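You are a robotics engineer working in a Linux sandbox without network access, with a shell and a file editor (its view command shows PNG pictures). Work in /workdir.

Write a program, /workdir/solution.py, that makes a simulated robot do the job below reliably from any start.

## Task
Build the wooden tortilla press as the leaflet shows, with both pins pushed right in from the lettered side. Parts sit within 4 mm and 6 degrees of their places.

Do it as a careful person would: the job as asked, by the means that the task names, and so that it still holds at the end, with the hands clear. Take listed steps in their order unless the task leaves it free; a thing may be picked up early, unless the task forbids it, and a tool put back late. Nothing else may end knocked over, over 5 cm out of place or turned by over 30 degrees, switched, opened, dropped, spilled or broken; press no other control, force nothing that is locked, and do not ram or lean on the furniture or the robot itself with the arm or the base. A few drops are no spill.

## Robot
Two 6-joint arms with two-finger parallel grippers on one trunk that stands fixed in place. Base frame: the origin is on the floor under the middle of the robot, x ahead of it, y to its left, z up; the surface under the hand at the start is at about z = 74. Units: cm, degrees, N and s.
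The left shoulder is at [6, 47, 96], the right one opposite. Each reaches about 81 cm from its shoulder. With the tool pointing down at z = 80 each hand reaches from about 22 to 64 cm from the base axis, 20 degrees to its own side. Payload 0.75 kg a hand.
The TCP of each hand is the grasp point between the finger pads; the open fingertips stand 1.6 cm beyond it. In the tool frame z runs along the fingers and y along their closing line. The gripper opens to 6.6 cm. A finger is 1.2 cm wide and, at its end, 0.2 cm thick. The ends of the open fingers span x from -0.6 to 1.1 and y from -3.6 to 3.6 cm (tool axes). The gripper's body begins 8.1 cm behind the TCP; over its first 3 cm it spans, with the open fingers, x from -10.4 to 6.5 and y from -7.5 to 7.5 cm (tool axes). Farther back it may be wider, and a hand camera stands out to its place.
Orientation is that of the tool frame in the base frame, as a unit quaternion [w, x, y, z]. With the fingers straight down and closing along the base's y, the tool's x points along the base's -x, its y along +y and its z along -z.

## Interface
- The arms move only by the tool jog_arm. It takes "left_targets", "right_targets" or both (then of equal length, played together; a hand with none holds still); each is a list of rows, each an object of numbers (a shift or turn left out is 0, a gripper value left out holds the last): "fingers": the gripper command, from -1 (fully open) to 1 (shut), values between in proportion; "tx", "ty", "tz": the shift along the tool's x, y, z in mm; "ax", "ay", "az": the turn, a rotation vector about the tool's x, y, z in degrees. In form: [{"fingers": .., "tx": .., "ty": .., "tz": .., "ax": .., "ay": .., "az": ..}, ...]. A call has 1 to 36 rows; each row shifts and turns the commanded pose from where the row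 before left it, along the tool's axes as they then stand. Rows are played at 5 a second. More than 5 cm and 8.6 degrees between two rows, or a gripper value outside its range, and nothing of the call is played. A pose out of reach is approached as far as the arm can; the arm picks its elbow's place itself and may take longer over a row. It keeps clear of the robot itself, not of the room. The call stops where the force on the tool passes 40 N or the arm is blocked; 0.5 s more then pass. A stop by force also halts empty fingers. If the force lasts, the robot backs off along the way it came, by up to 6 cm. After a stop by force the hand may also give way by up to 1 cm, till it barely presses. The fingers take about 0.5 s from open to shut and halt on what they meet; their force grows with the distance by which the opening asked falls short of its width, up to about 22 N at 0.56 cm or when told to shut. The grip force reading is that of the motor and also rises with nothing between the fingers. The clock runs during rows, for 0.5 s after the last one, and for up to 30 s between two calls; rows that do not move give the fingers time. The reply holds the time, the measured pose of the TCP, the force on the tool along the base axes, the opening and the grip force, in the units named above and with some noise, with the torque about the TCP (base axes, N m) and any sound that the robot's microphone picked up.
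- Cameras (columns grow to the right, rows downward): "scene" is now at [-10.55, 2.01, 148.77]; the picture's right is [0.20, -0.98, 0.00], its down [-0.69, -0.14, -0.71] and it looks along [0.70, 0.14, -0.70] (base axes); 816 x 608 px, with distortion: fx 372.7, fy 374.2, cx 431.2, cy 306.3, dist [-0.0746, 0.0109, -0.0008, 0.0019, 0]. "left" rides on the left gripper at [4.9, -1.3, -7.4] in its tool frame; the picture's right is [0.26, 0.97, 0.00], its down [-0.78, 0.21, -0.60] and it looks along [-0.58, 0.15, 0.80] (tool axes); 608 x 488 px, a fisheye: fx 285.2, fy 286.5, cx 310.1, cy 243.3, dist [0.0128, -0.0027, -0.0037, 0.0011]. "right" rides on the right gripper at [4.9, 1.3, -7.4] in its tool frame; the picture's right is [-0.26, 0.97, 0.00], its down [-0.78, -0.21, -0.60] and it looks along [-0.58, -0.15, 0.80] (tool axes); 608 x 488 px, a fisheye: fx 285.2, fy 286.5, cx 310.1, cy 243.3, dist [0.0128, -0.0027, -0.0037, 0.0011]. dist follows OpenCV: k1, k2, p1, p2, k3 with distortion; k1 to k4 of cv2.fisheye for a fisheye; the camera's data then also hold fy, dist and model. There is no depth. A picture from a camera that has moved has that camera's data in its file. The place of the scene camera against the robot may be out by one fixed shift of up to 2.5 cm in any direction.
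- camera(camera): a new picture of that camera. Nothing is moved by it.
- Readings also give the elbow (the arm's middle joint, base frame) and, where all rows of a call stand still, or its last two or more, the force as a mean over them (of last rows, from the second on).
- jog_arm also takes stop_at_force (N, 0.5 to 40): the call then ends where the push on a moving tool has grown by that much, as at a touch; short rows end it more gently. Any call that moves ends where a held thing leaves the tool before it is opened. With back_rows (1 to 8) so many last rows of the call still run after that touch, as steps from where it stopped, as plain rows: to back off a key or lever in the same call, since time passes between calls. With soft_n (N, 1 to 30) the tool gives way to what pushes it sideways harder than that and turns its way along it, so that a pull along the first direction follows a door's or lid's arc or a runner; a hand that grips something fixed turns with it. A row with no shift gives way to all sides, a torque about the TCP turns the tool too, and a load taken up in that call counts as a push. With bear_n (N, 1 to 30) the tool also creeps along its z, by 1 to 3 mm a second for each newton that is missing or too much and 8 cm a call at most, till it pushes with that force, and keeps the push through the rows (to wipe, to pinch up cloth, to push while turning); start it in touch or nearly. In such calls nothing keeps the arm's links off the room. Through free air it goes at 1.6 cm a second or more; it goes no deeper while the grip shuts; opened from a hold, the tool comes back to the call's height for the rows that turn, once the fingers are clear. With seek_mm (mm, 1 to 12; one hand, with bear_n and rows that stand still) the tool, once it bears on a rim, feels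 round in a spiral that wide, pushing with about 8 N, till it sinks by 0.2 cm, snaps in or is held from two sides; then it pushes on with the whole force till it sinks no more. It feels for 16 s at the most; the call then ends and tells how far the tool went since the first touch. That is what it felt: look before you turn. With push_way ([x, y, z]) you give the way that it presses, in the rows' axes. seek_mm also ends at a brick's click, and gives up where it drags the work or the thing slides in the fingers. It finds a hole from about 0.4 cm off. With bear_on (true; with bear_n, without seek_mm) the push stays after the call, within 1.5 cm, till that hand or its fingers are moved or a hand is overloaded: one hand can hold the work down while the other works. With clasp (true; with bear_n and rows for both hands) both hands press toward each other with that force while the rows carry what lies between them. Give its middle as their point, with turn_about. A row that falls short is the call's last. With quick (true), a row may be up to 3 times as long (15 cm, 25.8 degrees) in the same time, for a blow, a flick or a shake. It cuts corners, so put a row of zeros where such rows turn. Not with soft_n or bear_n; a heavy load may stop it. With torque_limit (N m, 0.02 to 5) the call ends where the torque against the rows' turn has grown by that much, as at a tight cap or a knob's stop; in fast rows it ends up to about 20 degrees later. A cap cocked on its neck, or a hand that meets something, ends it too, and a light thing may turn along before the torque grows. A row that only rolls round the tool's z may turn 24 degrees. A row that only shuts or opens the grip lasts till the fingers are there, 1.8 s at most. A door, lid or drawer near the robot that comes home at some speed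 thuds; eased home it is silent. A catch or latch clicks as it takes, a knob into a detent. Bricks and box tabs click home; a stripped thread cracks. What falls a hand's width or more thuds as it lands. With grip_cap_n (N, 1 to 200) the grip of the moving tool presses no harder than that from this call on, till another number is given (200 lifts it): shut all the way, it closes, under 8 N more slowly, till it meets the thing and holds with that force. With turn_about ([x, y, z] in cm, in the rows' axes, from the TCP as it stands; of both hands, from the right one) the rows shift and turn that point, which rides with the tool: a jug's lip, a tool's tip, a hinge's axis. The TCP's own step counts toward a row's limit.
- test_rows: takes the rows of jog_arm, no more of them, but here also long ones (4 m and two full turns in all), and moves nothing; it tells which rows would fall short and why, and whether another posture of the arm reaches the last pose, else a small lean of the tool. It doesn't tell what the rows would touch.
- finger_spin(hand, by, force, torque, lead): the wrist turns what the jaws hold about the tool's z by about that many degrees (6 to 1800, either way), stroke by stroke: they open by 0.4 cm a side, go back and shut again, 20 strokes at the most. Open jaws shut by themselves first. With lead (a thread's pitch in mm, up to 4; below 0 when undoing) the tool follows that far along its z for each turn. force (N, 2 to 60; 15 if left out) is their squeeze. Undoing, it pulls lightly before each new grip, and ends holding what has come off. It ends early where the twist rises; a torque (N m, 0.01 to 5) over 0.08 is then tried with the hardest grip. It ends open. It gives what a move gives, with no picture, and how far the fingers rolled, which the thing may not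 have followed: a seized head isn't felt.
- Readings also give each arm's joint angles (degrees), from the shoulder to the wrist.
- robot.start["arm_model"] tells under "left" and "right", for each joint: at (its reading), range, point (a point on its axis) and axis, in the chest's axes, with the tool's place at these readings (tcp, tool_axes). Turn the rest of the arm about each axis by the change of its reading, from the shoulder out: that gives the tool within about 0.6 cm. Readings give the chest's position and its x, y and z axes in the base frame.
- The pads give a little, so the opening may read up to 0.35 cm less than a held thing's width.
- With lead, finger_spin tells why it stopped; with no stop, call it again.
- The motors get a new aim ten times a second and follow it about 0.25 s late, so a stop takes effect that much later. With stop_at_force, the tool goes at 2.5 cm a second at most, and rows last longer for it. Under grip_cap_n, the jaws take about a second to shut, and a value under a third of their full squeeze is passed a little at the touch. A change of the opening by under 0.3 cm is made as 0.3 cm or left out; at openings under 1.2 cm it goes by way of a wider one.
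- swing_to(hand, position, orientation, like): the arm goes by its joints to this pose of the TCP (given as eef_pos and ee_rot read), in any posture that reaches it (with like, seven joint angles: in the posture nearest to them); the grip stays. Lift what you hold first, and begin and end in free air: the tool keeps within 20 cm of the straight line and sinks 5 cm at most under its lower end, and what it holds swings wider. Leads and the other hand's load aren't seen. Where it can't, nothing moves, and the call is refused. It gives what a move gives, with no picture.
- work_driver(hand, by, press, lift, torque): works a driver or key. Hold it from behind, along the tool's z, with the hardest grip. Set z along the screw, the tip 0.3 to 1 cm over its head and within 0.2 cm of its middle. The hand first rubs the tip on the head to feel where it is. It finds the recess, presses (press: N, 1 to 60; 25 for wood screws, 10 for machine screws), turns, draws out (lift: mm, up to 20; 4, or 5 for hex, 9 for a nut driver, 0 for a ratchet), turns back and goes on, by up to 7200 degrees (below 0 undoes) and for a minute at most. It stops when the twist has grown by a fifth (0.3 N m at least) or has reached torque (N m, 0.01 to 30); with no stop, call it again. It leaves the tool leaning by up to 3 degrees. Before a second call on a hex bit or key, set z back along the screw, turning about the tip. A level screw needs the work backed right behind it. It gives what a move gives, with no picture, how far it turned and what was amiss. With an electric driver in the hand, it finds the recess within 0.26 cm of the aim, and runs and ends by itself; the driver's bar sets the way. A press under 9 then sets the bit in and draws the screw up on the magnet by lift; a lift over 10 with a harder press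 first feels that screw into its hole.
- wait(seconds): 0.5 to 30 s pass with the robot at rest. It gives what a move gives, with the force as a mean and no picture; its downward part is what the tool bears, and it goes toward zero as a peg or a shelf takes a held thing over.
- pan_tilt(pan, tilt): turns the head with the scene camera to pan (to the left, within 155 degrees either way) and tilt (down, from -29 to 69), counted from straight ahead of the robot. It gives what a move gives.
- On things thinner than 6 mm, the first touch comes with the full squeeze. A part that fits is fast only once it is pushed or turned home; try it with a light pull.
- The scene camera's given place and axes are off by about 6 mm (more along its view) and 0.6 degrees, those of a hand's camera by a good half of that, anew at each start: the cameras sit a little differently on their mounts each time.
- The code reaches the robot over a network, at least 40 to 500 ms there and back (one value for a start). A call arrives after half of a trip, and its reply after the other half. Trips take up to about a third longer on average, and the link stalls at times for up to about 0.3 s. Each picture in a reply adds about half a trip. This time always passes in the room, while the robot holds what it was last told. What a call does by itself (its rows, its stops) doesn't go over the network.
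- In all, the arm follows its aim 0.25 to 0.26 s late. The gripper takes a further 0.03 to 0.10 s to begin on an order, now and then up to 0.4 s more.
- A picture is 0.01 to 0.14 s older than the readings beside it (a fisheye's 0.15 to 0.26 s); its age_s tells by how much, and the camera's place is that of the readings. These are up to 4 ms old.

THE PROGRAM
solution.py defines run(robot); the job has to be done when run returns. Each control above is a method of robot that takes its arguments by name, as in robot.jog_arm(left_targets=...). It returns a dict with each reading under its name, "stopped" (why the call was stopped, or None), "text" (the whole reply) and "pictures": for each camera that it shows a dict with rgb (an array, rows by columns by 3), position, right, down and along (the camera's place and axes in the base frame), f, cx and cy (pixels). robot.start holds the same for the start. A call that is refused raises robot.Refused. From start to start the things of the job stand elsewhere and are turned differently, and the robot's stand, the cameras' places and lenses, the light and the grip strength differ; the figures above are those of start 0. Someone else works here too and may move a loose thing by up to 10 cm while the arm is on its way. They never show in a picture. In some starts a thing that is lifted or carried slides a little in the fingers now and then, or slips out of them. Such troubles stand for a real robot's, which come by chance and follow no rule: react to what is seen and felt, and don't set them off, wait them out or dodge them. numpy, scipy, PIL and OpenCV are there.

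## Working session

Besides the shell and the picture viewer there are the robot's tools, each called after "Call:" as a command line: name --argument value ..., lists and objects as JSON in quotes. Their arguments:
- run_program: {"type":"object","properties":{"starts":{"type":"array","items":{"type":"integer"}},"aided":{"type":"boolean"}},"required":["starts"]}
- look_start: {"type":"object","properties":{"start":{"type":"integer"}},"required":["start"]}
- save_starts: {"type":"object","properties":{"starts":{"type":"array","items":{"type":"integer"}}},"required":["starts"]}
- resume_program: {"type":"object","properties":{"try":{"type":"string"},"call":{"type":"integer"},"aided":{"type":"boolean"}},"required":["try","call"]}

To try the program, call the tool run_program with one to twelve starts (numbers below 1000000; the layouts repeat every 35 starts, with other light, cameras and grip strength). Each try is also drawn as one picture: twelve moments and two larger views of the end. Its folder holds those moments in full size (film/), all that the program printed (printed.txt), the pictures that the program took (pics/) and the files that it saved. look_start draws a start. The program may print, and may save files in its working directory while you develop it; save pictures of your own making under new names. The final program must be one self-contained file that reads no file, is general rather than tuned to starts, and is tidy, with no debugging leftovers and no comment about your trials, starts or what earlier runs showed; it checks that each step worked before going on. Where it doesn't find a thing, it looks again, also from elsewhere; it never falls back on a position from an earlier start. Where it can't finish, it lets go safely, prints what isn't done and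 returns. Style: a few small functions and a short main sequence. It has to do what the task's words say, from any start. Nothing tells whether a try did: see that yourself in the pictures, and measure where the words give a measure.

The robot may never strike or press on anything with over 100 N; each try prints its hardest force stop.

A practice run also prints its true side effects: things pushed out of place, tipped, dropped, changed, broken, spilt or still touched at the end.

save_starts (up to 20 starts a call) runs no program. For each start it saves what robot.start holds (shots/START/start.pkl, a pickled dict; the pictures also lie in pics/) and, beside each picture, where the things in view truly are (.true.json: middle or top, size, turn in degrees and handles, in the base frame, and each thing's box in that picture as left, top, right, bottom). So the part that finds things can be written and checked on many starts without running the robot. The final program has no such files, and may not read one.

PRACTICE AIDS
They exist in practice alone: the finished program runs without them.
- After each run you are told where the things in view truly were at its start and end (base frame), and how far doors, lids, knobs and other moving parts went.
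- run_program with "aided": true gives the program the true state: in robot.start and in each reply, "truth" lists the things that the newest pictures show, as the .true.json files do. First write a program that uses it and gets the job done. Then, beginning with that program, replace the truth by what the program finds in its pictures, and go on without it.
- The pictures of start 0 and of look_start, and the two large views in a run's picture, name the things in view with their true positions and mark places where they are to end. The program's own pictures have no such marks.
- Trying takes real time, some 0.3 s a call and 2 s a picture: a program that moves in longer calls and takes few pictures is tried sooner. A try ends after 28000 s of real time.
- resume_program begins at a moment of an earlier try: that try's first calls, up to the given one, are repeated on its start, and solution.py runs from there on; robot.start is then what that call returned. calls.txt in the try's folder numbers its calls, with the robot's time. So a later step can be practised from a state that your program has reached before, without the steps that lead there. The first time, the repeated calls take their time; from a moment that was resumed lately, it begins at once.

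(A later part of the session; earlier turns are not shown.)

```bash
cd /workdir && cat dbg.py && cat ed.py build.py sl.py ck.py m.sh
```

```text
import numpy as np,cv2,pickle,os,sys,time
np.set_printoptions(precision=2,suppress=True,linewidth=200)
S=None; N=[0]; T0=time.time(); TRUTH=[]; NOW=[0.]; SAVE=True; REC=[]
def log(*a):
    with open('log.txt','a') as f: print('%6.1f'%NOW[0],*[('%.2f'%x if isinstance(x,(float,np.floating)) else x) for x in a],file=f)
def start(robot):
    global S
    S=type('S',(),sys._getframe(1).f_globals); os.makedirs('d',exist_ok=True)
def truth(r):
    global TRUTH,PREV
    PREV=TRUTH; TRUTH=r.get('truth') or []; return r
PREV=[]
def true_rel(world,things):
    # true middles in the true base's frame, less the believed ones' seats
    al=TRUTH+PREV; b=[t for t in al if 'base' in t['name']]
    if not b: return ''
    B=S.on_table(b[0]['centre'][0],b[0]['centre'][1],b[0]['yaw'])
    if B[:3,0]@world.base.pose()[:3,0]<0: B=B@S.about('z',180)
    out=[]
    for th in things:
        m=S.put(th.pose(),[th.shape.middle])[0]; c=[t for t in al if th.kind.split()[0] in t['name'] and 'rest' not in t['name']]
        if not c: continue
        t=min(c,key=lambda t:np.linalg.norm(m-t['centre']))
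        if np.linalg.norm(m-t['centre'])>2.5: continue
        p=S.put(np.linalg.inv(B),[t['centre']])[0]; q=S.put(np.linalg.inv(world.base.pose()),[m])[0]
        out.append('%s %.2f %.2f %.2f (e %.2f %.2f %.2f) y%.0f t%s'%(th.kind[:2],*p,*(q-p),(t['yaw']-S.heading(B)+45)%90-45,t['tilt']))
    return ' | '.join(out)
def true_pose(t):
    n=t['name']; x,y,z=t['centre']; T=S.on_table(x,y,t['yaw'])
    for k in('base','short','tall','plate','lever','leaflet','pin rest'):
        if k in n:
            T[2,3]=z-t['size'][2]/2
            if k=='plate': T=T@S.pose((1.7,0,0))
            if k=='leaflet': T=T@S.about('z',90)@S.pose((-9.65,0,0))
            return k+' post'*(k in('short','tall')),T
    if n=='wooden pin': T=T@S.about('z',90)@S.pose((-3.35,0,0)); T[2,3]=z; return 'pin',T
    return None,None
def seed(world,r,lying):
    for t in r['truth']:
        k,T=true_pose(t); free=[x for x in world.things if x.kind==k and x.anchor is None]
        if free: free[0].settle(T,lying(0.5,2))
def flush():
    if REC:
        v=REC.pop(); im=v.im
        if im.shape[1]==2*608: im=np.ascontiguousarray(im[::-1,::-1])
        for i,t in enumerate(v.notes): cv2.putText(im,t,(5,25+25*i),0,0.8,(0,255,255),2)
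        cv2.imwrite('d/%03d.jpg'%v.n,im,[1,88])
def view(v):
    flush(); v.n=N[0]; N[0]+=1; v.notes=['%d t=%.0f'%(v.n,NOW[0])]; REC.append(v)
    v.im=cv2.resize((255*(v.picture.data['rgb'][...,::-1]/255.)**0.7).astype(np.uint8),None,fx=2,fy=2,interpolation=cv2.INTER_CUBIC)
def dots(v,shape,T,others,col):
    for p in (v.picture.outline(shape,T,others)[0]+.5)*2-.5: cv2.circle(v.im,(int(p[0]*8),int(p[1]*8)),9,col,-1,cv2.LINE_AA,3)
def fitted(v,thing,T,error,cov,score,enough):
    o=v.others(thing); dots(v,thing.shape,T@S.pose6(error),o,(0,255,0) if score>=enough else (0,0,255))
    if score<enough: dots(v,thing.shape,T,o,(255,128,0))
    v.notes.append('%s %.2f'%(thing.kind,score))
    log('      pic',v.n,thing.kind,score,'n',len(v.picture.outline(thing.shape,T,o)[0]),'e',error,'sd',np.sqrt(np.diag(cov)))
    if SAVE: pickle.dump(dict(data=v.picture.data,table=v.picture.table_colour,kind=thing.kind,T=T,error=error,score=score,prior=sys._getframe(1).f_locals.get('prior'),
        others=[(next((k for k,s in S.SHAPES.items() if s is sh),None) or sh.corners[0][1]*-2,U) for sh,U in o]),open('d/%03d_%d.pkl'%(v.n,len(v.notes)-1),'wb')) if score<0.8 else None
    flush(); REC.append(v)
def moved(arm,r):
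    NOW[0]=r['time']
    if r['stopped']: log('STOPPED',r['stopped'],r[arm.name+'_contact_force'])
    s=[l for l in r['text'].split('\n') if any(w in l for w in('sound','thud','click','heard','microphone'))]
    if s: log('SOUND',s)
    arm.force=np.array(r[arm.name+'_contact_force'])
def finish(world):
    flush()
    for a in world.arms: log(a.name,'offsets',world.belief.x[a.offsets],np.sqrt(np.diag(world.belief.P))[a.offsets],'bias',a.bias.ravel())
    log('real s',time.time()-T0)
def followed(arm,last,free):
    e=arm.q-last
    if abs(e).max()>1.2 or np.linalg.norm(arm.force)>28: log('    lag',arm.name,e,'F',arm.force,'q',np.round(arm.q))
def state(ins):
    B=ins.base.pose(); a,b=ins.miss(); e=S.six(np.linalg.inv(ins.target(0))@ins.arm.load.pose())
    off=(S.put(ins.arm.load.pose(),ins.noses)-S.put(ins.target(0),ins.noses))[0]@B[:3,:3]
    g=[s.offset(S.HOLES[s.kind])[:2] for s in ins.seat.meets[:3]]
    if TRUTH: log('    true',true_rel(ins.arm.world,[ins.arm.load]+[s.part for s in ins.seat.meets[:3]]))
    log('    at',off,np.round(e[3:],1),'base',np.r_[B[:2,3],S.heading(B)],*g,'F',np.round(ins.arm.force))
def inspected(world):
    log('INSPECT',*['%s %.2f'%(s.name.replace(' ','').replace('post',''),s.fault()) for s in world.seats if s.part])
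    if TRUTH: log('    true',true_rel(world,world.seated()))
def seated(world,seat,goal):
    B=np.linalg.inv(world.base.pose()); T=B@seat.part.pose()
    log('SEATED',seat.name,T[:3,3]-goal[:3,3],np.round(S.six(np.linalg.inv(goal)@T)[3:],1))
def checkpoint(world):
    r=world.robot; world.robot=None
    for a in world.arms: a.robot=None
    def plain(o):
        return {k:v for k,v in o.__dict__.items() if k not in('belief','world','shape','carrier','load','part','tools','cost','robot','meets')}
    obj=world.things+world.arms
    st=dict(x=world.belief.x,P=world.belief.P,things=[plain(t) for t in world.things],arms=[plain(a) for a in world.arms],
        carriers=[None if t.carrier is None else obj.index(t.carrier) for t in world.things],parts=[None if s.part is None else obj.index(s.part) for s in world.seats],
        world={k:v for k,v in world.__dict__.items() if isinstance(v,(np.ndarray,float,int))})
    world.robot=r
    for a in world.arms: a.robot=r
    q=np.round(np.r_[world.arms[0].q,world.arms[1].q],2)
    os.makedirs('/workdir/tmp/ck',exist_ok=True); pickle.dump(st,open('/workdir/tmp/ck/%s_%.1f.pkl'%(os.getcwd().split('start')[-1],NOW[0]),'wb')); log('CHECKPOINT')
def restore(robot):
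    import glob
    t=robot.start['time']
    if t<1: return None
    fs=glob.glob('/workdir/tmp/ck/%s_*.pkl'%os.getcwd().split('start')[-1]); f=min(fs,key=lambda f:abs(float(f[:-4].split('_')[-1])-t)); st=pickle.load(open(f,'rb'))
    NOW[0]=t; log('restored',f)
    st0=robot.start; r=robot.wait(seconds=0.5); r['pictures']={c:robot.camera(camera=c)['pictures'][c] for c in('left','right')}
    class Shim:
        start=r
    w=S.World(Shim); w.robot=robot; obj=w.things+w.arms
    for o,d in zip(obj,st['things']+st['arms']): o.__dict__.update(d)
    for a in w.arms: a.robot=robot; a.read(r)
    for t,c in zip(w.things,st['carriers']): t.carrier=None if c is None else obj[c]
    for s,p in zip(w.seats,st['parts']): s.part=None if p is None else obj[p]
    w.belief.x,w.belief.P=st['x'],st['P']; w.__dict__.update(st['world'])
    return w
def nearest_truth(kind,T):
    best=None
    for t in TRUTH:
        k,U=true_pose(t)
        if k==kind:
            m=S.SHAPES[k].middle; d=(S.put(T,[m])-S.put(U,[m]))[0]; a=S.heading(T)-S.heading(U); per=180 if k in('base','pin rest') or 'post' in k else 360
            r=np.r_[d,(a+per/2)%per-per/2]
            if best is None or np.linalg.norm(d)<np.linalg.norm(best[:3]): best=r
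    return best
def found(view,thing,best):
    if not best: return log('  find',thing.kind,'nothing')
    best=sorted(best,key=lambda b:-b[0]); m=thing.shape.middle; p=lambda T:S.put(T,[m])[0]
    far=[b[0] for b in best if np.linalg.norm(p(b[1])-p(best[0][1]))>3]
    log('  find',thing.kind,best[0][0],'next',far[0] if far else 0.,'at',np.round(p(best[0][1]),1),'up %.1f'%best[0][1][2,2],'yaw %.0f'%S.heading(best[0][1]),'err',nearest_truth(thing.kind,best[0][1]))
def sub(f,a,b):
    f='/workdir/src/'+f; s=open(f).read(); assert s.count(a)==1,(f,s.count(a),a); open(f,'w').write(s.replace(a,b))
def cut(f,a,b,new):
    f='/workdir/src/'+f; s=open(f).read(); i=s.index(a); j=s.index(b,i+1) if b else len(s); open(f,'w').write(s[:i]+new+s[j:])
A,B,C,D,E,F,G='a_geom.py b_vision.py c_world.py d_arm.py e_survey.py f_plan.py g_job.py'.split()
import glob,re,sys
s=''.join(open(f).read() for f in sorted(glob.glob('/workdir/src/[a-z]_*.py')))
if 'final' in sys.argv:
    s=''.join(l for l in s.splitlines(True) if not l.rstrip().endswith('#D'))
    s=s.replace('#F ','')
    s=re.sub(r'dbg\.truth\((.*?\))\)',r'\1',s)
    assert 'dbg' not in s
else:
    s=s.replace('import cv2\n','import os; os.environ["OMP_NUM_THREADS"]=os.environ["OPENBLAS_NUM_THREADS"]="1"; import sys; sys.path.insert(0,"/workdir"); import dbg\nimport cv2\n',1)
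open('/workdir/solution.py','w').write(s); print(len(s.splitlines()),'lines')
import sys,re
# short log: drops good fits and merges reach lines; 'top' keeps only the main events
f=sys.argv[1]; t0=float(sys.argv[2]) if len(sys.argv)>2 else 0; t1=float(sys.argv[3]) if len(sys.argv)>3 else 1e9
out=[]
for l in open(f+'/log.txt'):
    l=l.rstrip(); w=l.split()
    try:
        if not t0<=float(w[0])<=t1: continue
    except: pass
    if len(w)<2 or w[1]=='rival' or w[1]=='mount' or 'offsets' in l or w[1]=='CHECKPOINT': continue
    if 'top' in sys.argv and w[1] in('pic','reach','at','true','vantage','slip','gripped','lag','label','plan','find'): continue
    if w[1]=='pic':
        sc=float(re.search(r' (-?\d+\.\d\d) n ',l).group(1))
        if sc>=0.68 and 'all' not in sys.argv: continue
        l=l.split(' sd ')[0]
    if w[1]=='reach' and out and 'reach' in out[-1]: out[-1]+=' '+w[2]; continue
    l=re.sub(r' +',' ',l).replace('[ ','[')[:190]
    if not out or out[-1].split()[1:]!=l.split()[1:]: out.append(l)
print('\n'.join(out))
import sys
# checkpoints of a run: call number and what follows
d=sys.argv[1]; calls=[l.split() for l in open(d+'/calls.txt') if l[0].isdigit()]; L=open(d+'/log.txt').read().split('\n')
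for i,l in enumerate(L):
    if 'CHECKPOINT' in l:
        t=float(l.split()[0]); n=[c[0] for c in calls if float(c[1])<t+1.3 and (float(c[1])<t+.05 or c[3]=='camera')]
        nx=next((m for m in L[i+1:] if 'choose' in m or 'TROUBLE' in m),'')
        print(t,"call",n[-1] if n else 0,' '.join(nx.split()[1:5]))
#!/bin/bash
# m.sh RUN n n n ... -> tmp/v.jpg
r=$1; shift; fs=""; for n in "$@"; do fs="$fs runs/$r/d/$(printf %03d $n).jpg"; done
python3 mont.py tmp/v.jpg ${SC:-0.6} ${COLS:-2} $fs
```

```bash
cd /workdir && ls runs | tail -8 && python3 sl.py runs/021_start50 0 2000 top | head -120
```

```text
018_start58
019_start50
020_start47
020_start50
020_start53
020_start57
021_start50
021_start53
 0.0 left mount 0.85 [-0.13 -0.34 -0.3 -0.08 -0. 0.08]
 0.0 right mount 0.92 [-0.1 0.11 -0.16 0.05 0. -0.04]
 60.3 hop tall post right 0.56 inf [37.94 -25.04] [33.94 -37.04] [0. 0.4 9. 0. -0. 90. ]
 95.7 hop tall post right 0.63 inf [32.22 -18.25] [52.22 -30.25] [0.4 0. 9. 0. -0. 0. ]
 134.3 drag lever right [-3.6 0. 2. 0. -0. 0. ] [46.68 -7.17 -1.57] [32.68 -17.17 103.43] 8
 176.6 drag base left [10.25 0. 3. -46.59 0. 173.87] [51.75 12.33 155.19] [41.75 4.33 -69.81] 10
 227.6 hop tall post right 0.04 inf [34.05 -37.21] [34.05 -41.21] [0.4 0. 9. 0. -0. 0. ]
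 276.0 drag lever right [-3.6 0. 2. 0. -0. 0. ] [32.97 -17.4 103.62] [34.97 -25.4 133.62] 5
 311.2 drag base left [-10.2 0. 3.2 0. -0. 0. ] [42.74 5.26 -79.13] [38.74 1.26 -94.13] 3
 340.7 drag base left [-10.2 0. 3.2 0. -0. 0. ] [39.61 2.02 -92.29] [43.61 4.02 -77.29] 3
 370.4 drag base left [-10.2 0. 3.2 0. -0. 0. ] [42.42 3.52 -81.34] [38.42 1.52 -96.34] 3
 401.7 drag base left [-10.2 0. 3.2 0. -0. 0. ] [39.51 2. -92.85] [43.51 6. -77.85] 3
 431.6 drag base left [-10.2 0. 3.2 0. -0. 0. ] [42.36 5.48 -81.66] [38.36 1.48 -96.66] 3
 461.1 drag base left [-10.2 0. 3.2 0. -0. 0. ] [39.49 2.14 -94.33] [45.49 6.14 -79.33] 4
 491.0 drag base left [-10.2 0. 3.2 0. -0. 0. ] [44.19 5.45 -83.37] [42.19 5.45 -68.37] 2
 520.7 choose short post 1 0.00 left [35.8 40.84 73.73] [-0.4 0. 6.2 0. -0. 180. ] [-9.8 3.15 1.2 -0. -0. -180. ]
 561.2 SEATED short post 1 [-0.08 -0.01 -0.02] [0.2 -0.4 0. ]
 565.9 choose short post 2 0.00 left [43.37 30.67 74.44] [0.4 0. 6.2 0. -0. 0. ] [-9.8 -3.15 1.2 0. 0. 0. ]
 609.9 SEATED short post 2 [-0.01 0.02 -0.02] [0.3 0.2 -0.1]
 615.0 choose tall post 1 0.40 right [52.66 -30.47 73.83] [0.38 0. 9.14 0. -20. 0. ] [9.8 3.15 1.2 -0. 0. 180. ]
 657.4 SEATED tall post 1 [0.03 0.08 0.05] [-0.3 -0.7 -1.9]
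 663.0 choose tall post 2 0.00 right [34.1 -41.53 74.03] [0.4 0. 9. 0. -0. 0. ] [9.8 -3.15 1.2 0. 0. 180. ]
 699.0 CAUGHT tall post 2 2.80
 708.7 edge in -1
 729.9 SEATED tall post 2 [0.04 -0.06 0.01] [0. 0.2 -0.2]
 735.3 choose plate 0.77 left [53.68 47.77 73.57] [-1.08 0. 4.16 -31.26 0. 177.27] [0. 0. 2.8 -0. -0. 0. ]
 793.2 CAUGHT plate 2.50
 804.6 edge in -1
 830.3 SEATED plate [-0.03 -0.08 -0.05] [-0.2 0.2 0.5]
 842.6 poke tall post 1 [0.2 0.31 -0.13]
 893.1 INSPECT short1 0.25 short2 0.38 tall1 0.33 tall2 0.20 plate 0.24
 898.3 choose pin 1 0.90 right [46.76 -20.81 76.21] [-1.02 0. 0.84 0. -20. 0. ] [-9.8 -4.25 6.5 11.77 11.77 89.44]
 964.2 SEATED pin 1 [-0.11 -0.1 -0. ] [0. 0.2 0.7]
 974.6 drag lever right [9.69 0. 1.74 -61.56 0. 169.14] [35.35 -25.53 133.14] [37.35 -27.53 118.14] 2
1004.8 choose lever 0.81 right [37.22 -27.04 74. ] [2.26 0. 1.83 0. 25. 0. ] [-1.55 0. 8. 0. -0. 0. ]
1052.3 CAUGHT lever 2.30
1066.8 edge in -1
1090.6 SEATED lever [0.09 0.17 -0.06] [-0.3 0.3 -0.3]
1102.7 poke tall post 1 [0.1 0.24 -0.13]
1158.0 INSPECT short1 0.51 short2 0.32 tall1 0.51 tall2 0.29 plate 0.25 pin1 0.34 lever 0.44
1163.2 choose pin 2 0.53 right [49.02 -14.65 76.13] [-1. 0. 0.7 0. -0. 0. ] [9.8 -4.25 9.3 0. 0. 90. ]
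1237.4 SEATED pin 2 [0.11 0.27 -0.01] [-0. -0. -0.7]
1277.8 INSPECT short1 0.53 short2 0.34 tall1 0.78 tall2 0.25 plate 0.18 pin1 0.20 lever 1.09 pin2 0.05
1283.2 poke tall post 1 [0.04 0.31 0.03]
1283.2 TROUBLE the fingers can't get at the tall post
1283.2 poke lever [0.24 0.37 0.04]
1333.2 INSPECT short1 0.50 short2 0.40 tall1 0.69 tall2 0.36 plate 0.21 pin1 0.46 lever 0.66 pin2 0.24
1338.6 poke lever [0.25 0.08 0.04]
1391.3 INSPECT short1 0.44 short2 0.45 tall1 0.61 tall2 0.29 plate 0.20 pin1 0.39 lever 0.59 pin2 0.23
1396.5 real s 3472.88
```

```bash
cd /workdir && python3 sl.py runs/021_start53 0 3000 top | head -150; cat t22.py
```

```text
 0.0 left mount 0.92 [0.3 -0.07 -0.52 -0.05 -0. 0.05]
 0.0 right mount 0.91 [-0.18 0.09 0.48 0.05 -0. -0.05]
 65.9 hop tall post right 0.17 inf [41.8 -7.22] [37.8 -23.22] [0.4 0. 9. 0. -0. 0. ]
 116.5 drag base left [11. 0. 3.2 0. -0. 0. ] [54.31 7.89 169.93] [48.31 7.89 -145.07] 4
 161.3 drag base right [10.21 0. 3.3 23.49 -0. 178.46] [48.76 7.66 -148.16] [40.76 1.66 -88.16] 5
 204.2 drag base left [-10.2 0. 3.2 0. -0. 0. ] [41.98 1.51 -92.26] [41.98 1.51 -77.26] 2
 240.0 drag base left [-10.2 0. 3.2 0. -0. 0. ] [41.09 1.39 -80.7 ] [43.09 3.39 -80.7 ] 2
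 274.2 drag base left [-10.2 0. 3.2 0. -0. 0. ] [41.94 3.02 -82.68] [41.94 1.02 -67.68] 2
 309.2 drag base left [-10.2 0. 3.2 0. -0. 0. ] [41.07 0.65 -70.77] [43.07 2.65 -70.77] 2
 340.9 choose short post 1 0.00 left [59.13 49.3 74.01] [0.4 0. 6.2 0. -0. 0. ] [-9.8 3.15 1.2 0. 0. 0. ]
 402.3 SEATED short post 1 [-0.28 -0.1 0.03] [-0.9 1.6 1.8]
 407.6 choose short post 2 0.00 left [42.12 23.88 73.99] [-0.4 0. 6.2 0. -0. 180. ] [-9.8 -3.15 1.2 -0. -0. -180. ]
 455.6 SEATED short post 2 [-0.02 0.04 0.02] [-0.9 0. 1. ]
 460.9 choose tall post 1 0.12 right [38.01 -23.45 73.93] [0.39 0. 9.07 0. -10. 0. ] [9.8 3.15 1.2 -0. -0. 180. ]
 511.8 SEATED tall post 1 [0.03 0.02 0.02] [-0. -0.1 0.1]
 517.7 choose tall post 2 0.67 right [59.44 -8.37 73.92] [-0.35 0. 9.2 46.59 -0. 173.87] [9.8 -3.15 1.2 -0. -0. -0. ]
 550.3 CAUGHT tall post 2 2.80
 556.0 edge in -1
 565.1 CAUGHT tall post 2 2.80
 573.9 edge in 1
 583.8 CAUGHT tall post 2 2.80
 620.6 SEATED tall post 2 [0.13 0.01 -0.01] [0.4 -0.9 -0. ]
 626.4 drag plate left [3.62 0. 4.44 31.26 -0. 177.27] [67.16 33.95 179.44] [47.16 33.95 -150.56] 11
 670.6 choose plate 0.71 left [47.01 34.16 73.97] [-1.06 0. 4.13 -38.96 0. 175.73] [0. -0. 2.8 -0. 0. -0. ]
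 752.6 SEATED plate [-0.14 -0.04 -0.07] [-0.5 0.2 -0.1]
 765.7 poke short post 1 [-0.02 0.23 -0.09]
 812.2 INSPECT short1 0.47 short2 0.32 tall1 0.47 tall2 0.31 plate 0.66
 817.8 poke plate [-0.23 -0.11 -0.03]
 863.6 INSPECT short1 0.42 short2 0.26 tall1 0.53 tall2 0.32 plate 0.29
 869.1 choose pin 1 0.73 right [48.39 -17.41 76.14] [-1.01 0. 0.8 0. -15. 0. ] [-9.8 -4.25 6.5 11.77 11.77 89.44]
 931.8 CAUGHT pin 1 5.80
 944.9 CAUGHT pin 1 1.70
 972.7 SEATED pin 1 [-0.03 0.31 -0. ] [0. 0.3 1. ]
 983.9 drag lever right [9.6 0. 2. 0. -0. 180. ] [66.17 -35.19 -170.05] [62.17 -35.19 -140.05] 3
1019.9 choose lever 0.30 right [62.61 -35.5 74.02] [2.28 0. 1.86 0. 20. 0. ] [-1.55 0. 8. 0. 0. 0. ]
1085.5 SEATED lever [0.09 0.22 -0.08] [-0.3 0.2 -0.3]
1098.2 poke tall post 1 [0.17 0.24 -0.13]
1098.2 TROUBLE the fingers can't get at the tall post
1098.2 poke tall post 1 [0.17 0.24 -0.13]
1098.2 TROUBLE the fingers can't get at the tall post
1098.2 poke tall post 1 [0.17 0.24 -0.13]
1098.2 TROUBLE the fingers can't get at the tall post
1098.2 poke lever [0.09 0.22 -0.08]
1157.7 INSPECT short1 0.46 short2 0.46 tall1 0.59 tall2 0.31 plate 0.27 pin1 0.29 lever 0.22
1163.5 choose pin 2 0.01 right [48.46 -23.65 76.14] [-1. 0. 0.67 0. 5. 0. ] [9.8 -4.25 9.3 0. 0. 90. ]
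1218.2 CAUGHT pin 2 1.70
1272.8 TROUBLE pin 2 does not go in
1298.7 poke tall post 2 [-0.02 0.05 0.32]
1355.5 INSPECT short1 0.37 short2 0.43 tall1 0.43 tall2 0.45 plate 0.54 pin1 0.26 lever 0.79
1361.4 poke lever [0.26 0.14 0.11]
1416.9 INSPECT short1 0.37 short2 0.46 tall1 0.49 tall2 0.43 plate 0.54 pin1 0.26 lever 0.69
1422.9 poke lever [0.22 0.16 0.04]
1479.7 INSPECT short1 0.37 short2 0.44 tall1 0.53 tall2 0.45 plate 0.61 pin1 0.20 lever 0.66
1485.5 poke plate [0.09 -0.13 -0.19]
1485.5 TROUBLE the fingers can't get at the plate
1485.5 poke plate [0.09 -0.13 -0.19]
1485.5 TROUBLE the fingers can't get at the plate
1485.5 choose pin 2 0.00 right [48.54 -23.57 76.23] [-1. 0. 0.7 0. -0. 0. ] [9.8 -4.25 9.3 0. 0. 90. ]
1538.8 CAUGHT pin 2 8
1567.5 CAUGHT pin 2 1.70
1619.0 TROUBLE pin 2 does not go in
1643.1 poke tall post 2 [0.29 0.06 0.18]
1701.8 INSPECT short1 0.33 short2 0.41 tall1 0.43 tall2 0.25 plate 0.54 pin1 0.27 lever 1.12
1708.0 choose pin 2 0.01 right [48.35 -23.65 76.25] [-1. 0. 0.73 0. -5. 0. ] [9.8 -4.25 9.3 -0. -0. 90. ]
1766.0 CAUGHT pin 2 1.70
1831.9 TROUBLE pin 2 does not go in
1856.0 poke tall post 2 [0.35 0.16 0.35]
1920.2 INSPECT short1 0.78 short2 0.61 tall1 0.81 tall2 0.59 plate 0.32 pin1 0.43 lever 2.14
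1925.5 poke short post 1 [-0.18 0.08 -0.24]
1938.7 STOPPED stopped in row 8 (left hand): the force on the tool passed its limit at 40 N (the readings are from after the stop); the commanded pose is now the measured one [-3.0, 0.5, 0.8
1938.7 TROUBLE the left arm was stopped: stopped in row 8 (left hand): the force on the tool passed its limit at 40 N (the readings are from after the stop); the commanded pose is now the me
1948.2 poke short post 1 [-0.18 0.07 -0.28]
1948.2 TROUBLE the fingers can't get at the short post
1948.2 choose pin 2 0.04 right [48.38 -23.86 76.2 ] [-1.01 0. 0.77 0. -10. 0. ] [9.8 -4.25 9.3 -0. 0. 90. ]
2003.3 CAUGHT pin 2 8
2048.5 CAUGHT pin 2 5.80
2064.5 CAUGHT pin 2 1.70
2120.9 TROUBLE the right arm did not get there
2237.5 real s 5864.94
# offline planner test: vision always succeeds, things follow the plan
import solution as S, dbg, lib0, numpy as np, os, time, sys, t16
from multiprocessing import Pool
dbg.S=S; OUT=[]; CS=[]
class F(t16.Fake):
    def camera(s,camera): return dict(truth=s.tr,pictures=s.start['pictures'])
    def pan_tilt(s,**k): pass
def drag(arm,thing,grasp,route): thing.settle(route[-1],np.zeros(6)); OUT.append('D:%s/%s(%.0f,%.0f,%.0f)'%(thing.kind[:2],arm.name[0],*route[-1][:2,3],S.heading(route[-1])))
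def pick(arm,thing,grasp): arm.load=thing; arm.g=grasp
def set_down(arm,spot): OUT.append('H:%s/%s'%(arm.load.kind[0],arm.name[0])); arm.load.settle(spot,np.zeros(6)); arm.load=None
def shove(thing,arm,a,b):
    T=thing.pose(); p=(np.linalg.inv(T)@a@S.pose((.4,0,1.58)))[:3,3]; d=T[:3,:3].T@(b-a)[:3,3]; dy=np.sign(d[1])*max(abs(d[1])-1,0); c=7.5**2
    k=dy/(c+p[0]**2); thing.settle(T@S.pose((0,k*c,0),(0,0,np.degrees(k*p[0]))),np.zeros(6)); OUT.append('R:'+thing.kind); return np.zeros(3)
def run(ins):
    arm,seat=ins.arm,ins.seat; th=arm.load; w=arm.world; c=S.choose(w,th,seat)[0]; q=arm.q
    T=ins.target(seat.gates[0]+1.6); arm.q=arm.joints(T@arm.g); th.settle(T,np.zeros(6),arm); note=''
    if seat.meets:
        ins.call_watcher(); note+='' if ins.watched else ' NOWATCH'
    arm.q=q; th.settle(w.base.pose()@ins.goal,np.zeros(6),w.base); seat.part=th; arm.load=None
    for off in ([seat.out*0.5] if seat.kind not in S.DRAGS else [(0,.3,0),(0,-.3,0)]):
        th.settle(w.base.pose()@S.pose(off)@ins.goal,np.zeros(6),w.base)
        try: S.plan_poke(w,seat)
        except S.Trouble: note+=' NOPOKE'
    th.settle(w.base.pose()@ins.goal,np.zeros(6),w.base)
    CS.append('%.1f%s%s'%(c,arm.name[0],note))
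def gb(w): w.site=w.base.pose(); w.lettered=1
S.drag,S.pick,S.set_down,S.shove,S.Insertion.run,S.get_bearings=drag,pick,set_down,shove,run,gb
S.survey=S.withdraw=S.inspect=lambda w:0; S.see=lambda *a:0
S.go_and_see=lambda arm,*a:S.vantage(arm,*a) is not None
def make(n):
    os.chdir('/workdir'); f=F(n); os.chdir('tmp'); open('log.txt','w'); w=S.World(f); v=w.look(0); dbg.SAVE=False; dbg.seed(w,dict(truth=f.tr),S.lying); w.things[1].lost and w.things[1].settle(S.on_table(73,0,0),np.zeros(6))
    for a in w.arms: a.q=a.joints(S.pose((30,55*a.side,105))@S.DOWN)
    return w
def one(n):
    t=time.time(); w=make(n); OUT.clear(); CS.clear()
    if any(t.lost for t in w.things): return '%d missing %s'%(n,[t.kind for t in w.things if t.lost])
    try:
        for i in range(40):
            if not S.next_step(w): break
    except S.Trouble as e: OUT.append('TROUBLE '+str(e))
    return ' '.join(map(str,[n,*w.table.ravel(),'%.0fs'%(time.time()-t),*OUT,'|',*CS]))
if __name__=='__main__':
    with Pool(2) as p:
        for o in p.imap(one,list(map(int,sys.argv[1:]))): print(o,flush=True)
```

```bash
cd /workdir && python3 sl.py runs/021_start53 1163 1300 | grep -v reach | cut -c1-230 | head -70; python3 ck.py runs/021_start53; python3 ck.py runs/021_start50
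```

```text
1163.5 label -1 1.93 0.47
1163.5 choose pin 2 0.01 right [48.46 -23.65 76.14] [-1. 0. 0.67 0. 5. 0. ] [9.8 -4.25 9.3 0. 0. 90. ]
1179.8 gripped pin 2.06 2.20
1186.9 vantage left [44.4 11. 99.02 -27.41 -27.41 -86.94]
1192.8 true pi 10.00 -11.92 8.90 (e -0.03 0.05 0.22) y0 t90 | ta 9.82 -3.13 6.20 (e 0.04 0.08 0.11) y0 t0 | le -1.70 -0.14 9.30 (e 0.24 0.15 0.02) y1 t0 | ta 9.74 3.14 6.20 (e 0.20 0.16 -0.0
1192.8 at [0.06 -11.1 -0.21] [0.1 0.3 0.3] base [42.47 2.57 -73.31] [0.08 0.14] [0.09 0.12] [0.12 0.18] F [2. 2. 3.]
1198.7 true pi 9.77 -10.19 9.30 (e 0.04 -0.01 0.20) y0 t91 | ta 9.82 -3.13 6.20 (e 0.05 0.06 0.11) y0 t0 | le -1.70 -0.14 9.30 (e 0.25 0.12 0.03) y1 t0 | ta 9.74 3.14 6.20 (e 0.21 0.13 -0.01
1198.7 at [-0.08 -9.4 0.24] [0.1 -0.3 0.1] base [42.39 2.63 -73.37] [0.08 0.12] [0.09 0.09] [0.13 0.15] F [-1. -2. -2.]
1202.0 true pi 9.89 -10.12 9.10 (e -0.01 -0.00 0.18) y0 t90 | ta 9.82 -3.13 6.20 (e 0.05 0.05 0.11) y0 t0 | le -1.70 -0.14 9.30 (e 0.24 0.11 0.03) y1 t0 | ta 9.74 3.14 6.20 (e 0.21 0.12 -0.0
1202.0 at [0.01 -9.31 -0.03] [0.2 0.1 -0.1] base [42.36 2.67 -73.37] [0.08 0.1 ] [0.09 0.07] [0.13 0.14] F [6. 8. -4.]
1205.1 true pi 9.96 -8.79 9.10 (e 0.04 -0.01 0.16) y0 t91 | ta 9.91 -3.16 6.30 (e 0.07 0.05 0.02) y0 t0 | le -1.70 -0.14 9.30 (e 0.24 0.13 0.03) y1 t0 | ta 9.77 3.23 6.30 (e 0.19 0.01 -0.10)
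1205.1 at [0.11 -8. -0.05] [-0.4 0.1 -0.5] base [42.32 2.71 -73.21] [0.2 0.07] [0.08 0.13] [0.13 0.11] F [-6. -7. 0.]
1208.2 true pi 9.95 -7.74 9.20 (e 0.08 -0.06 0.13) y0 t91 | ta 9.91 -3.16 6.30 (e 0.07 0.06 0.02) y0 t0 | le -1.70 -0.14 9.30 (e 0.25 0.13 0.04) y1 t0 | ta 9.87 3.20 6.20 (e 0.10 0.03 -0.00)
1208.2 at [0.14 -7.02 -0. ] [-0.3 0.3 -0.4] base [42.28 2.74 -73.12] [0.17 0.08] [0.1 0.14] [0.14 0.1 ] F [-6. -6. 0.]
1211.2 true pi 9.84 -6.67 9.20 (e 0.06 0.15 0.17) y0 t91 | ta 9.82 -3.13 6.20 (e 0.14 0.10 0.16) y0 t0 | le -1.70 -0.14 9.30 (e 0.27 0.17 0.04) y1 t0 | ta 9.77 3.23 6.30 (e 0.19 0.07 -0.10) 
1211.2 at [-0.01 -5.82 -0.06] [-0.3 1.3 -0.1] base [42.28 2.76 -73.28] [0.12 0.18] [0.11 0.22] [0.14 0.18] F [-6. -7. -0.]
1214.6 pic 251 plate 0.51 n 98 e [-0. -0.03 -0.01 0.2 0.11 -0.16]
1214.6 true pi 9.76 -5.50 9.20 (e 0.11 0.18 0.09) y0 t92 | ta 9.85 -3.03 6.30 (e 0.05 0.17 0.10) y0 t2 | le -1.58 -0.07 9.30 (e 0.22 0.16 0.06) y2 t0 | ta 9.80 3.33 6.30 (e 0.21 0.12 -0.10) 
1214.6 at [-0.01 -4.81 -0.12] [-0. 1.1 -0.3] base [42.27 2.78 -73.28] [0.05 0.4 ] [0.19 0.37] [0.18 0.4 ] F [-8. -9. 3.]
1218.2 pic 253 plate 0.53 n 103 e [0.01 -0.03 -0.02 0.19 0.09 -0.13]
1218.2 true pi 9.56 -5.52 9.30 (e 0.17 0.36 -0.00) y-3 t92 | ta 9.73 -3.06 6.30 (e 0.11 0.26 0.14) y-1 t2 | le -1.61 -0.11 9.30 (e 0.27 0.20 0.08) y1 t0 | ta 9.78 3.24 6.30 (e 0.28 0.27 -0.0
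1218.2 at [0.02 -4.73 -0.17] [-0.4 1.7 -1.8] base [42.55 3. -72.05] [-0.04 0.5 ] [0.2 0.43] [0.23 0.49] F [-11. -11. 3.]
1218.2 CAUGHT pin 2 1.70
1221.6 pic 255 plate 0.47 n 61 e [0.06 0.09 0.04 -0.2 0.1 -0.09]
1221.6 true pi 9.82 -6.66 9.20 (e 0.12 0.40 0.15) y-2 t93 | ta 9.83 -3.40 6.30 (e 0.09 0.24 0.18) y0 t2 | le -1.45 -0.26 9.30 (e 0.24 0.15 0.10) y-1 t0 | ta 9.84 3.11 6.20 (e 0.20 0.21 0.03)
1221.6 at [0.02 -5.26 -0.04] [-0.6 1. -0.9] base [42.56 3.01 -72.05] [0.08 -0.05] [0.34 -0.16] [0.19 0.21] F [4. 5. -4.]
1224.8 pic 257 plate 0.53 n 76 e [0.03 0.12 0.06 -0.26 -0.04 0.04]
1224.8 true pi 9.79 -6.12 9.10 (e 0.05 0.26 0.16) y-2 t94 | ta 9.95 -3.02 6.30 (e -0.04 0.17 0.20) y0 t1 | le -1.42 -0.17 9.30 (e 0.24 0.16 0.11) y2 t0 | ta 9.87 3.21 6.30 (e 0.20 0.11 -0.03
1224.8 at [-0.01 -5.26 -0.07] [-0.7 0.2 -1.6] base [42.71 3.11 -71.38] [0.04 0.36] [0.36 0.21] [0.2 0.19] F [-12. -10. 3.]
1224.8 CAUGHT pin 2 1.70
1228.0 true pi 10.11 -7.07 9.10 (e 0.00 0.21 0.24) y-1 t93 | ta 9.99 -3.24 6.30 (e 0.05 0.10 0.21) y0 t2 | le -1.26 -0.33 9.30 (e 0.21 0.17 0.12) y0 t0 | ta 9.87 3.21 6.20 (e 0.21 0.08 0.10)
1228.0 at [0.03 -5.85 0.03] [-0.6 0.2 -0.8] base [42.71 3.09 -71.32] [0.21 -0.03] [0.5 -0.2] [0.18 0.16] F [7. 10. -3.]
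1231.4 pic 261 plate 0.53 n 28 e [-0.01 0.09 0.03 -0.21 0.11 -0.1 ]
1231.4 true pi 9.49 -6.54 9.10 (e 0.03 0.23 0.19) y-2 t94 | ta 9.65 -3.00 6.30 (e 0.08 0.15 0.23) y-1 t2 | le -1.74 -0.14 9.30 (e 0.39 0.13 0.10) y1 t0 | ta 9.77 3.19 6.30 (e 0.33 0.11 0.02)
1231.4 at [-0.08 -5.69 0.02] [-0.8 -0.2 -2. ] base [42.88 3.26 -70.35] [-0.22 0.35] [0.2 0.19] [0.19 0.19] F [-11. -10. 3.]
1231.4 CAUGHT pin 2 1.70
1234.7 true pi 9.73 -7.69 9.10 (e 0.05 0.16 0.27) y-1 t94 | ta 9.77 -3.26 6.30 (e 0.10 0.07 0.22) y0 t2 | le -1.49 -0.33 9.30 (e 0.22 0.16 0.11) y0 t0 | ta 9.77 3.19 6.20 (e 0.32 0.09 0.15) 
1234.7 at [-0.05 -6.46 0.17] [-1.1 -1. -1.2] base [42.89 3.23 -70.29] [-0. -0.11] [0.28 -0.22] [0.17 0.15] F [8. 9. -4.]
1238.2 pic 265 plate 0.35 n 43 e [-0.02 0.04 0.03 -0.09 0.08 -0.1 ]
1238.2 true pi 9.93 -6.17 9.10 (e -0.06 0.23 0.28) y-1 t93 | ta 9.84 -3.07 6.20 (e 0.03 0.13 0.33) y0 t0 | le -1.52 -0.11 9.30 (e 0.29 0.07 0.11) y2 t0 | ta 9.80 3.29 6.30 (e 0.27 0.07 0.08)
1238.2 at [-0.01 -5.26 0.09] [-1. -0. -0.7] base [42.91 3.25 -70.25] [-0. 0.23] [0.32 0.21] [0.14 0.27] F [-7. -7. 1.]
1242.0 pic 267 plate 0.40 n 100 e [-0.03 -0.08 0.05 -0.01 0.07 -0.2 ]
1242.0 true pi 9.92 -4.68 9.20 (e -0.12 0.22 0.25) y-1 t93 | ta 9.84 -3.07 6.20 (e -0.00 0.16 0.35) y0 t0 | le -1.52 -0.11 9.30 (e 0.33 0.15 0.12) y2 t0 | ta 9.74 3.41 6.30 (e 0.31 0.07 0.07
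1242.0 at [-0.08 -3.87 0.15] [-1.4 -0. -0.8] base [42.9 3.26 -70.24] [-0.04 0.27] [0.35 0.35] [0.13 0.48] F [-8. -8. -0.]
1242.0 CAUGHT pin 2 1.70
1245.2 pic 269 plate 0.50 n 62 e [-0.02 -0.05 0.01 0.12 0.2 -0.32]
1245.2 true pi 10.03 -5.89 9.20 (e -0.07 0.28 0.27) y-1 t92 | ta 9.96 -3.32 6.30 (e -0.05 0.21 0.27) y0 t2 | le -1.36 -0.27 9.30 (e 0.26 0.13 0.13) y0 t0 | ta 9.77 3.19 6.20 (e 0.29 0.13 0.1
1245.2 at [-0.04 -4.6 0.14] [-1.4 0.3 -0.6] base [42.9 3.26 -70.37] [0.07 -0.02] [0.44 -0.2 ] [0.12 0.25] F [8. 10. -4.]
1249.1 pic 271 plate 0.54 n 80 e [-0.02 -0.05 0.02 0.23 0.18 -0.27]
1249.1 true pi 9.66 -5.33 9.20 (e -0.02 0.18 0.08) y-3 t94 | ta 9.85 -3.05 6.30 (e -0.06 0.16 0.26) y-1 t1 | le -1.61 -0.05 9.30 (e 0.37 0.05 0.13) y2 t1 | ta 9.89 3.21 6.30 (e 0.14 0.15 0.1
1249.1 at [-0.04 -4.51 -0.05] [-1.6 0.3 -2.1] base [43.07 3.45 -69.4 ] [-0.14 0.31] [0.3 0.21] [0.11 0.31] F [-11. -12. 5.]
1249.1 CAUGHT pin 2 1.70
1252.5 pic 273 plate 0.54 n 39 e [-0.04 0.01 0.04 -0.04 0.07 -0.08]
1252.5 true pi 9.95 -6.28 9.10 (e -0.08 0.25 0.23) y-1 t94 | ta 9.88 -3.28 6.30 (e -0.01 0.14 0.29) y0 t2 | le -1.37 -0.25 9.30 (e 0.18 0.11 0.15) y0 t0 | ta 9.89 3.21 6.20 (e 0.04 0.11 0.22
1252.5 at [-0.01 -5.03 0.05] [-1.8 -0.2 -1. ] base [43.08 3.41 -69.44] [-0. -0.03] [0.36 -0.2 ] [0.01 0.24] F [9. 10. -4.]
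1256.2 pic 275 plate 0.50 n 73 e [-0.08 -0.07 0.02 0.24 0.12 -0.27]
1256.2 true pi 9.75 -5.77 9.20 (e -0.06 0.23 0.24) y-3 t93 | ta 9.89 -3.02 6.30 (e -0.06 0.22 0.29) y-1 t2 | le -1.43 -0.07 9.30 (e 0.24 0.10 0.14) y1 t0 | ta 9.83 3.25 6.30 (e 0.10 0.17 0.1
1256.2 at [-0.03 -5.01 0.13] [-2.1 0.2 -2.3] base [43.37 3.67 -67.72] [-0.06 0.45] [0.36 0.29] [0.03 0.39] F [-12. -10. 4.]
1256.2 CAUGHT pin 2 1.70
1260.0 true pi 10.24 -6.94 9.20 (e -0.08 0.31 0.29) y-1 t93 | ta 10.09 -3.32 6.30 (e -0.04 0.27 0.30) y-1 t2 | le -1.15 -0.18 9.30 (e 0.16 0.09 0.14) y0 t0 | ta 9.89 3.12 6.20 (e -0.05 0.20 
1260.0 at [-0. -5.74 0.13] [-2.1 0.5 -0.4] base [43.38 3.63 -67.94] [0.25 0.09] [0.55 -0.08] [-0.05 0.28] F [8. 10. -3.]
1263.7 pic 279 plate 0.50 n 35 e [-0.02 -0.1 0.03 0.09 0.17 -0.38]
1263.7 true pi 9.46 -6.62 9.10 (e 0.04 0.34 0.26) y-3 t93 | ta 9.78 -3.06 6.30 (e -0.04 0.23 0.29) y-1 t2 | le -1.65 -0.06 9.30 (e 0.41 0.10 0.12) y1 t0 | ta 9.84 3.21 6.30 (e -0.03 0.11 0.1
1263.7 at [-0.07 -5.69 0.03] [-2.9 0.4 -2.9] base [43.61 3.94 -66.43] [-0.19 0.38] [0.31 0.21] [-0.06 0.29] F [-12. -12. 3.]
1263.7 CAUGHT pin 2 1.70
1267.2 true pi 9.65 -7.46 9.10 (e -0.01 0.29 0.29) y-2 t94 | ta 9.79 -3.29 6.30 (e -0.01 0.18 0.27) y0 t2 | le -1.51 -0.23 9.30 (e 0.26 0.13 0.10) y-0 t0 | ta 9.80 3.12 6.20 (e -0.12 0.17 0.
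1267.2 at [-0.12 -6.19 0.13] [-3.3 -0.3 -1.4] base [43.62 3.88 -66.44] [-0.1 0. ] [0.3 -0.17] [-0.17 0.24] F [9. 9. -4.]
1272.8 TROUBLE pin 2 does not go in
1298.7 poke tall post 2 [-0.02 0.05 0.32]
9.7 call 3 choose short post 1
65.9 call 26 choose short post 1
116.5 call 51 choose short post 1
161.3 call 72 choose short post 1
204.2 call 91 choose short post 1
240.0 call 111 choose short post 1
274.2 call 131 choose short post 1
309.2 call 150 choose short post 1
340.9 call 168 choose short post 1
407.6 call 211 choose short post 2
460.9 call 248 choose tall post 1
517.7 call 287 choose tall post 2
626.4 call 362 choose plate 0.71 left
670.6 call 385 choose plate 0.71 left
765.7 call 454 choose pin 1 0.73
817.8 call 482 choose pin 1 0.73
869.1 call 510 choose pin 1 0.73
983.9 call 599 choose lever 0.30 right
1019.9 call 619 choose lever 0.30 right
1098.2 call 669 TROUBLE the fingers can't
1098.2 call 669 TROUBLE the fingers can't
1098.2 call 669 TROUBLE the fingers can't
1098.2 call 669 choose pin 2 0.01
1163.5 call 705 choose pin 2 0.01
1298.7 call 804 TROUBLE the fingers can't
1361.4 call 833 TROUBLE the fingers can't
1422.9 call 863 TROUBLE the fingers can't
1485.5 call 894 TROUBLE the fingers can't
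1485.5 call 894 TROUBLE the fingers can't
1485.5 call 894 choose pin 2 0.00
1643.1 call 1016 choose pin 2 0.01
1708.0 call 1043 choose pin 2 0.01
1856.0 call 1149 TROUBLE the left arm
1925.5 call 1179 TROUBLE the left arm
1948.2 call 1189 TROUBLE the fingers can't
1948.2 call 1189 choose pin 2 0.04
8.9 call 3 choose short post 1
60.3 call 28 choose short post 1
95.7 call 50 choose short post 1
134.3 call 72 choose short post 1
176.6 call 93 choose short post 1
227.6 call 118 choose short post 1
276.0 call 141 choose short post 1
311.2 call 159 choose short post 1
340.7 call 177 choose short post 1
370.4 call 195 choose short post 1
401.7 call 215 choose short post 1
431.6 call 233 choose short post 1
461.1 call 251 choose short post 1
491.0 call 269 choose short post 1
520.7 call 287 choose short post 1
565.9 call 321 choose short post 2
615.0 call 354 choose tall post 1
663.0 call 391 choose tall post 2
735.3 call 444 choose plate 0.77 left
842.6 call 535 choose pin 1 0.90
898.3 call 563 choose pin 1 0.90
974.6 call 626 choose lever 0.81 right
1004.8 call 646 choose lever 0.81 right
1102.7 call 712 choose pin 2 0.53
1163.2 call 741 choose pin 2 0.53
1283.2 call 827 TROUBLE the fingers can't
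1283.2 call 827 
1338.6 call 855 
1396.5 call 881 
```

```bash
cd /workdir && awk '$1>=1925 && $1<=1945' runs/021_start53/log.txt | grep -v " pic " | cut -c1-260; echo ...; awk '$1>=2060' runs/021_start53/log.txt | grep -v " pic " | grep -v true | cut -c1-200 | tail -42; ls runs/021_start53 | head -20
```

```text
1925.5     lag right [ 1.16 -0.51  0.75 -0.38 -0.18  1.77] F [ 6.1 -1.4  2.6] q [-18.  -9. 103.  -1.  88. -18.]
1925.5 CHECKPOINT
1925.5   label -1 1.87 0.42
1925.5 poke short post 1 [-0.18  0.08 -0.24]
1938.7 STOPPED stopped in row 8 (left hand): the force on the tool passed its limit at 40 N (the readings are from after the stop); the commanded pose is now the measured one [-3.0, 0.5, 0.8]
1938.7 TROUBLE the left arm was stopped: stopped in row 8 (left hand): the force on the tool passed its limit at 40 N (the readings are from after the stop); the commanded pose is now the measured one
...
2192.7 TROUBLE the right arm did not get there
2195.1     lag right [ -6.9    0.81  17.25  11.1  -21.6  -10.61] F [-0.4 -0.2 -5. ] q [-26.  -8. 119.  10.  66. -31.]
2195.1 TROUBLE the right arm did not get there
2197.4     lag right [ -6.69   0.49  17.12  11.01 -21.4  -10.21] F [-0.5 -0.7 -4.5] q [-26.  -8. 119.  10.  67. -30.]
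2197.4 TROUBLE the right arm did not get there
2199.8     lag right [ -6.09   0.76  17.12  10.9  -21.68  -9.81] F [-1.1  0.  -4.8] q [-25.  -8. 119.  10.  66. -30.]
2199.8 TROUBLE the right arm did not get there
2202.1     lag right [ -6.56   0.89  17.13  11.22 -21.6  -10.41] F [ 0.3 -1.  -4.6] q [-25.  -8. 119.  11.  66. -30.]
2202.1 TROUBLE the right arm did not get there
2204.5     lag right [ -6.57   0.48  17.43  11.12 -21.38 -10.41] F [ 0.2 -0.7 -6. ] q [-25.  -8. 119.  10.  67. -30.]
2204.5 TROUBLE the right arm did not get there
2206.9     lag right [ -6.41   0.47  17.29  10.99 -21.51 -10.21] F [ 1.2 -1.1 -4.3] q [-25.  -8. 119.  10.  66. -30.]
2206.9 TROUBLE the right arm did not get there
2209.2     lag right [ -6.78   0.28  17.49  11.01 -21.32 -10.61] F [ 0.3 -0.9 -4.8] q [-26.  -9. 119.  10.  67. -31.]
2209.2 TROUBLE the right arm did not get there
2211.6     lag right [ -6.52   0.47  17.52  11.19 -21.69 -10.51] F [ 0.8 -0.4 -5.4] q [-25.  -8. 119.  10.  66. -31.]
2211.6 TROUBLE the right arm did not get there
2213.9     lag right [ -6.78   0.28  17.39  10.92 -21.41 -10.61] F [-0.1 -0.6 -4.9] q [-26.  -9. 119.  10.  67. -31.]
2213.9 TROUBLE the right arm did not get there
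2216.3     lag right [ -6.5    0.17  17.9   11.   -21.9  -10.21] F [ 0.   0.  -4.8] q [-25.  -9. 120.  10.  66. -30.]
2216.3 TROUBLE the right arm did not get there
2218.7     lag right [ -6.5   -0.03  17.91  11.2  -21.7  -10.41] F [-0.3  0.2 -5.2] q [-25.  -9. 120.  10.  66. -30.]
2218.7 TROUBLE the right arm did not get there
2221.0     lag right [ -6.61   0.76  17.31  11.19 -21.59 -10.61] F [ 0.6  0.  -4.8] q [-25.  -8. 119.  10.  66. -31.]
2221.0 TROUBLE the right arm did not get there
2223.3     lag right [ -6.17   0.66  17.12  11.02 -21.48  -9.91] F [ 0.7 -1.3 -4.9] q [-25.  -8. 119.  10.  67. -30.]
2223.3 TROUBLE the right arm did not get there
2225.7     lag right [ -6.41   0.68  17.39  10.99 -21.82 -10.31] F [ 0.5 -0.9 -6. ] q [-25.  -8. 119.  10.  66. -30.]
2225.7 TROUBLE the right arm did not get there
2228.0     lag right [ -6.61   0.86  17.6   11.09 -22.19 -10.51] F [ 0.9 -1.3 -4. ] q [-25.  -8. 119.  10.  66. -31.]
2228.0 TROUBLE the right arm did not get there
2230.4     lag right [ -6.6    0.49  17.22  11.2  -21.5  -10.51] F [ 0.9 -0.8 -5.3] q [-25.  -8. 119.  10.  67. -31.]
2230.4 TROUBLE the right arm did not get there
2232.9     lag right [ -6.79   0.46  17.47  11.01 -21.61 -10.71] F [ 0.1  0.  -4.8] q [-26.  -8. 119.  10.  66. -31.]
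2232.9 TROUBLE the right arm did not get there
2235.2     lag right [ -6.39   0.89  16.83  10.9  -21.29  -9.91] F [-0.6 -0.7 -4.7] q [-25.  -8. 119.  10.  67. -30.]
2235.2 TROUBLE the right arm did not get there
2237.5     lag right [ -6.28   0.46  17.31  11.11 -21.49 -10.21] F [ 1.6 -0.3 -4.3] q [-25.  -8. 119.  10.  67. -30.]
2237.5 TROUBLE the right arm did not get there
2237.5 left offsets [ 1.73 -0.44  0.64 -3.14  0.05  0.58] [0.04 0.09 0.12 0.05 0.07 0.31] bias [-0.01 -0.06  0.03 -0.01  0.07  0.01  0.06  0.03  0.13  0.05 -0.16  0.14]
2237.5 right offsets [-0.13  0.11 -0.41  1.01 -0.77  1.  ] [0.04 0.08 0.11 0.04 0.07 0.3 ] bias [ 0.42  0.92 -1.59  0.06  0.83 -0.33  0.14  0.89 -1.84  0.08  1.08 -0.17]
2237.5 real s 5864.94
calls.txt
d
film
film.png
log.txt
pics
printed.txt
solution.py
```

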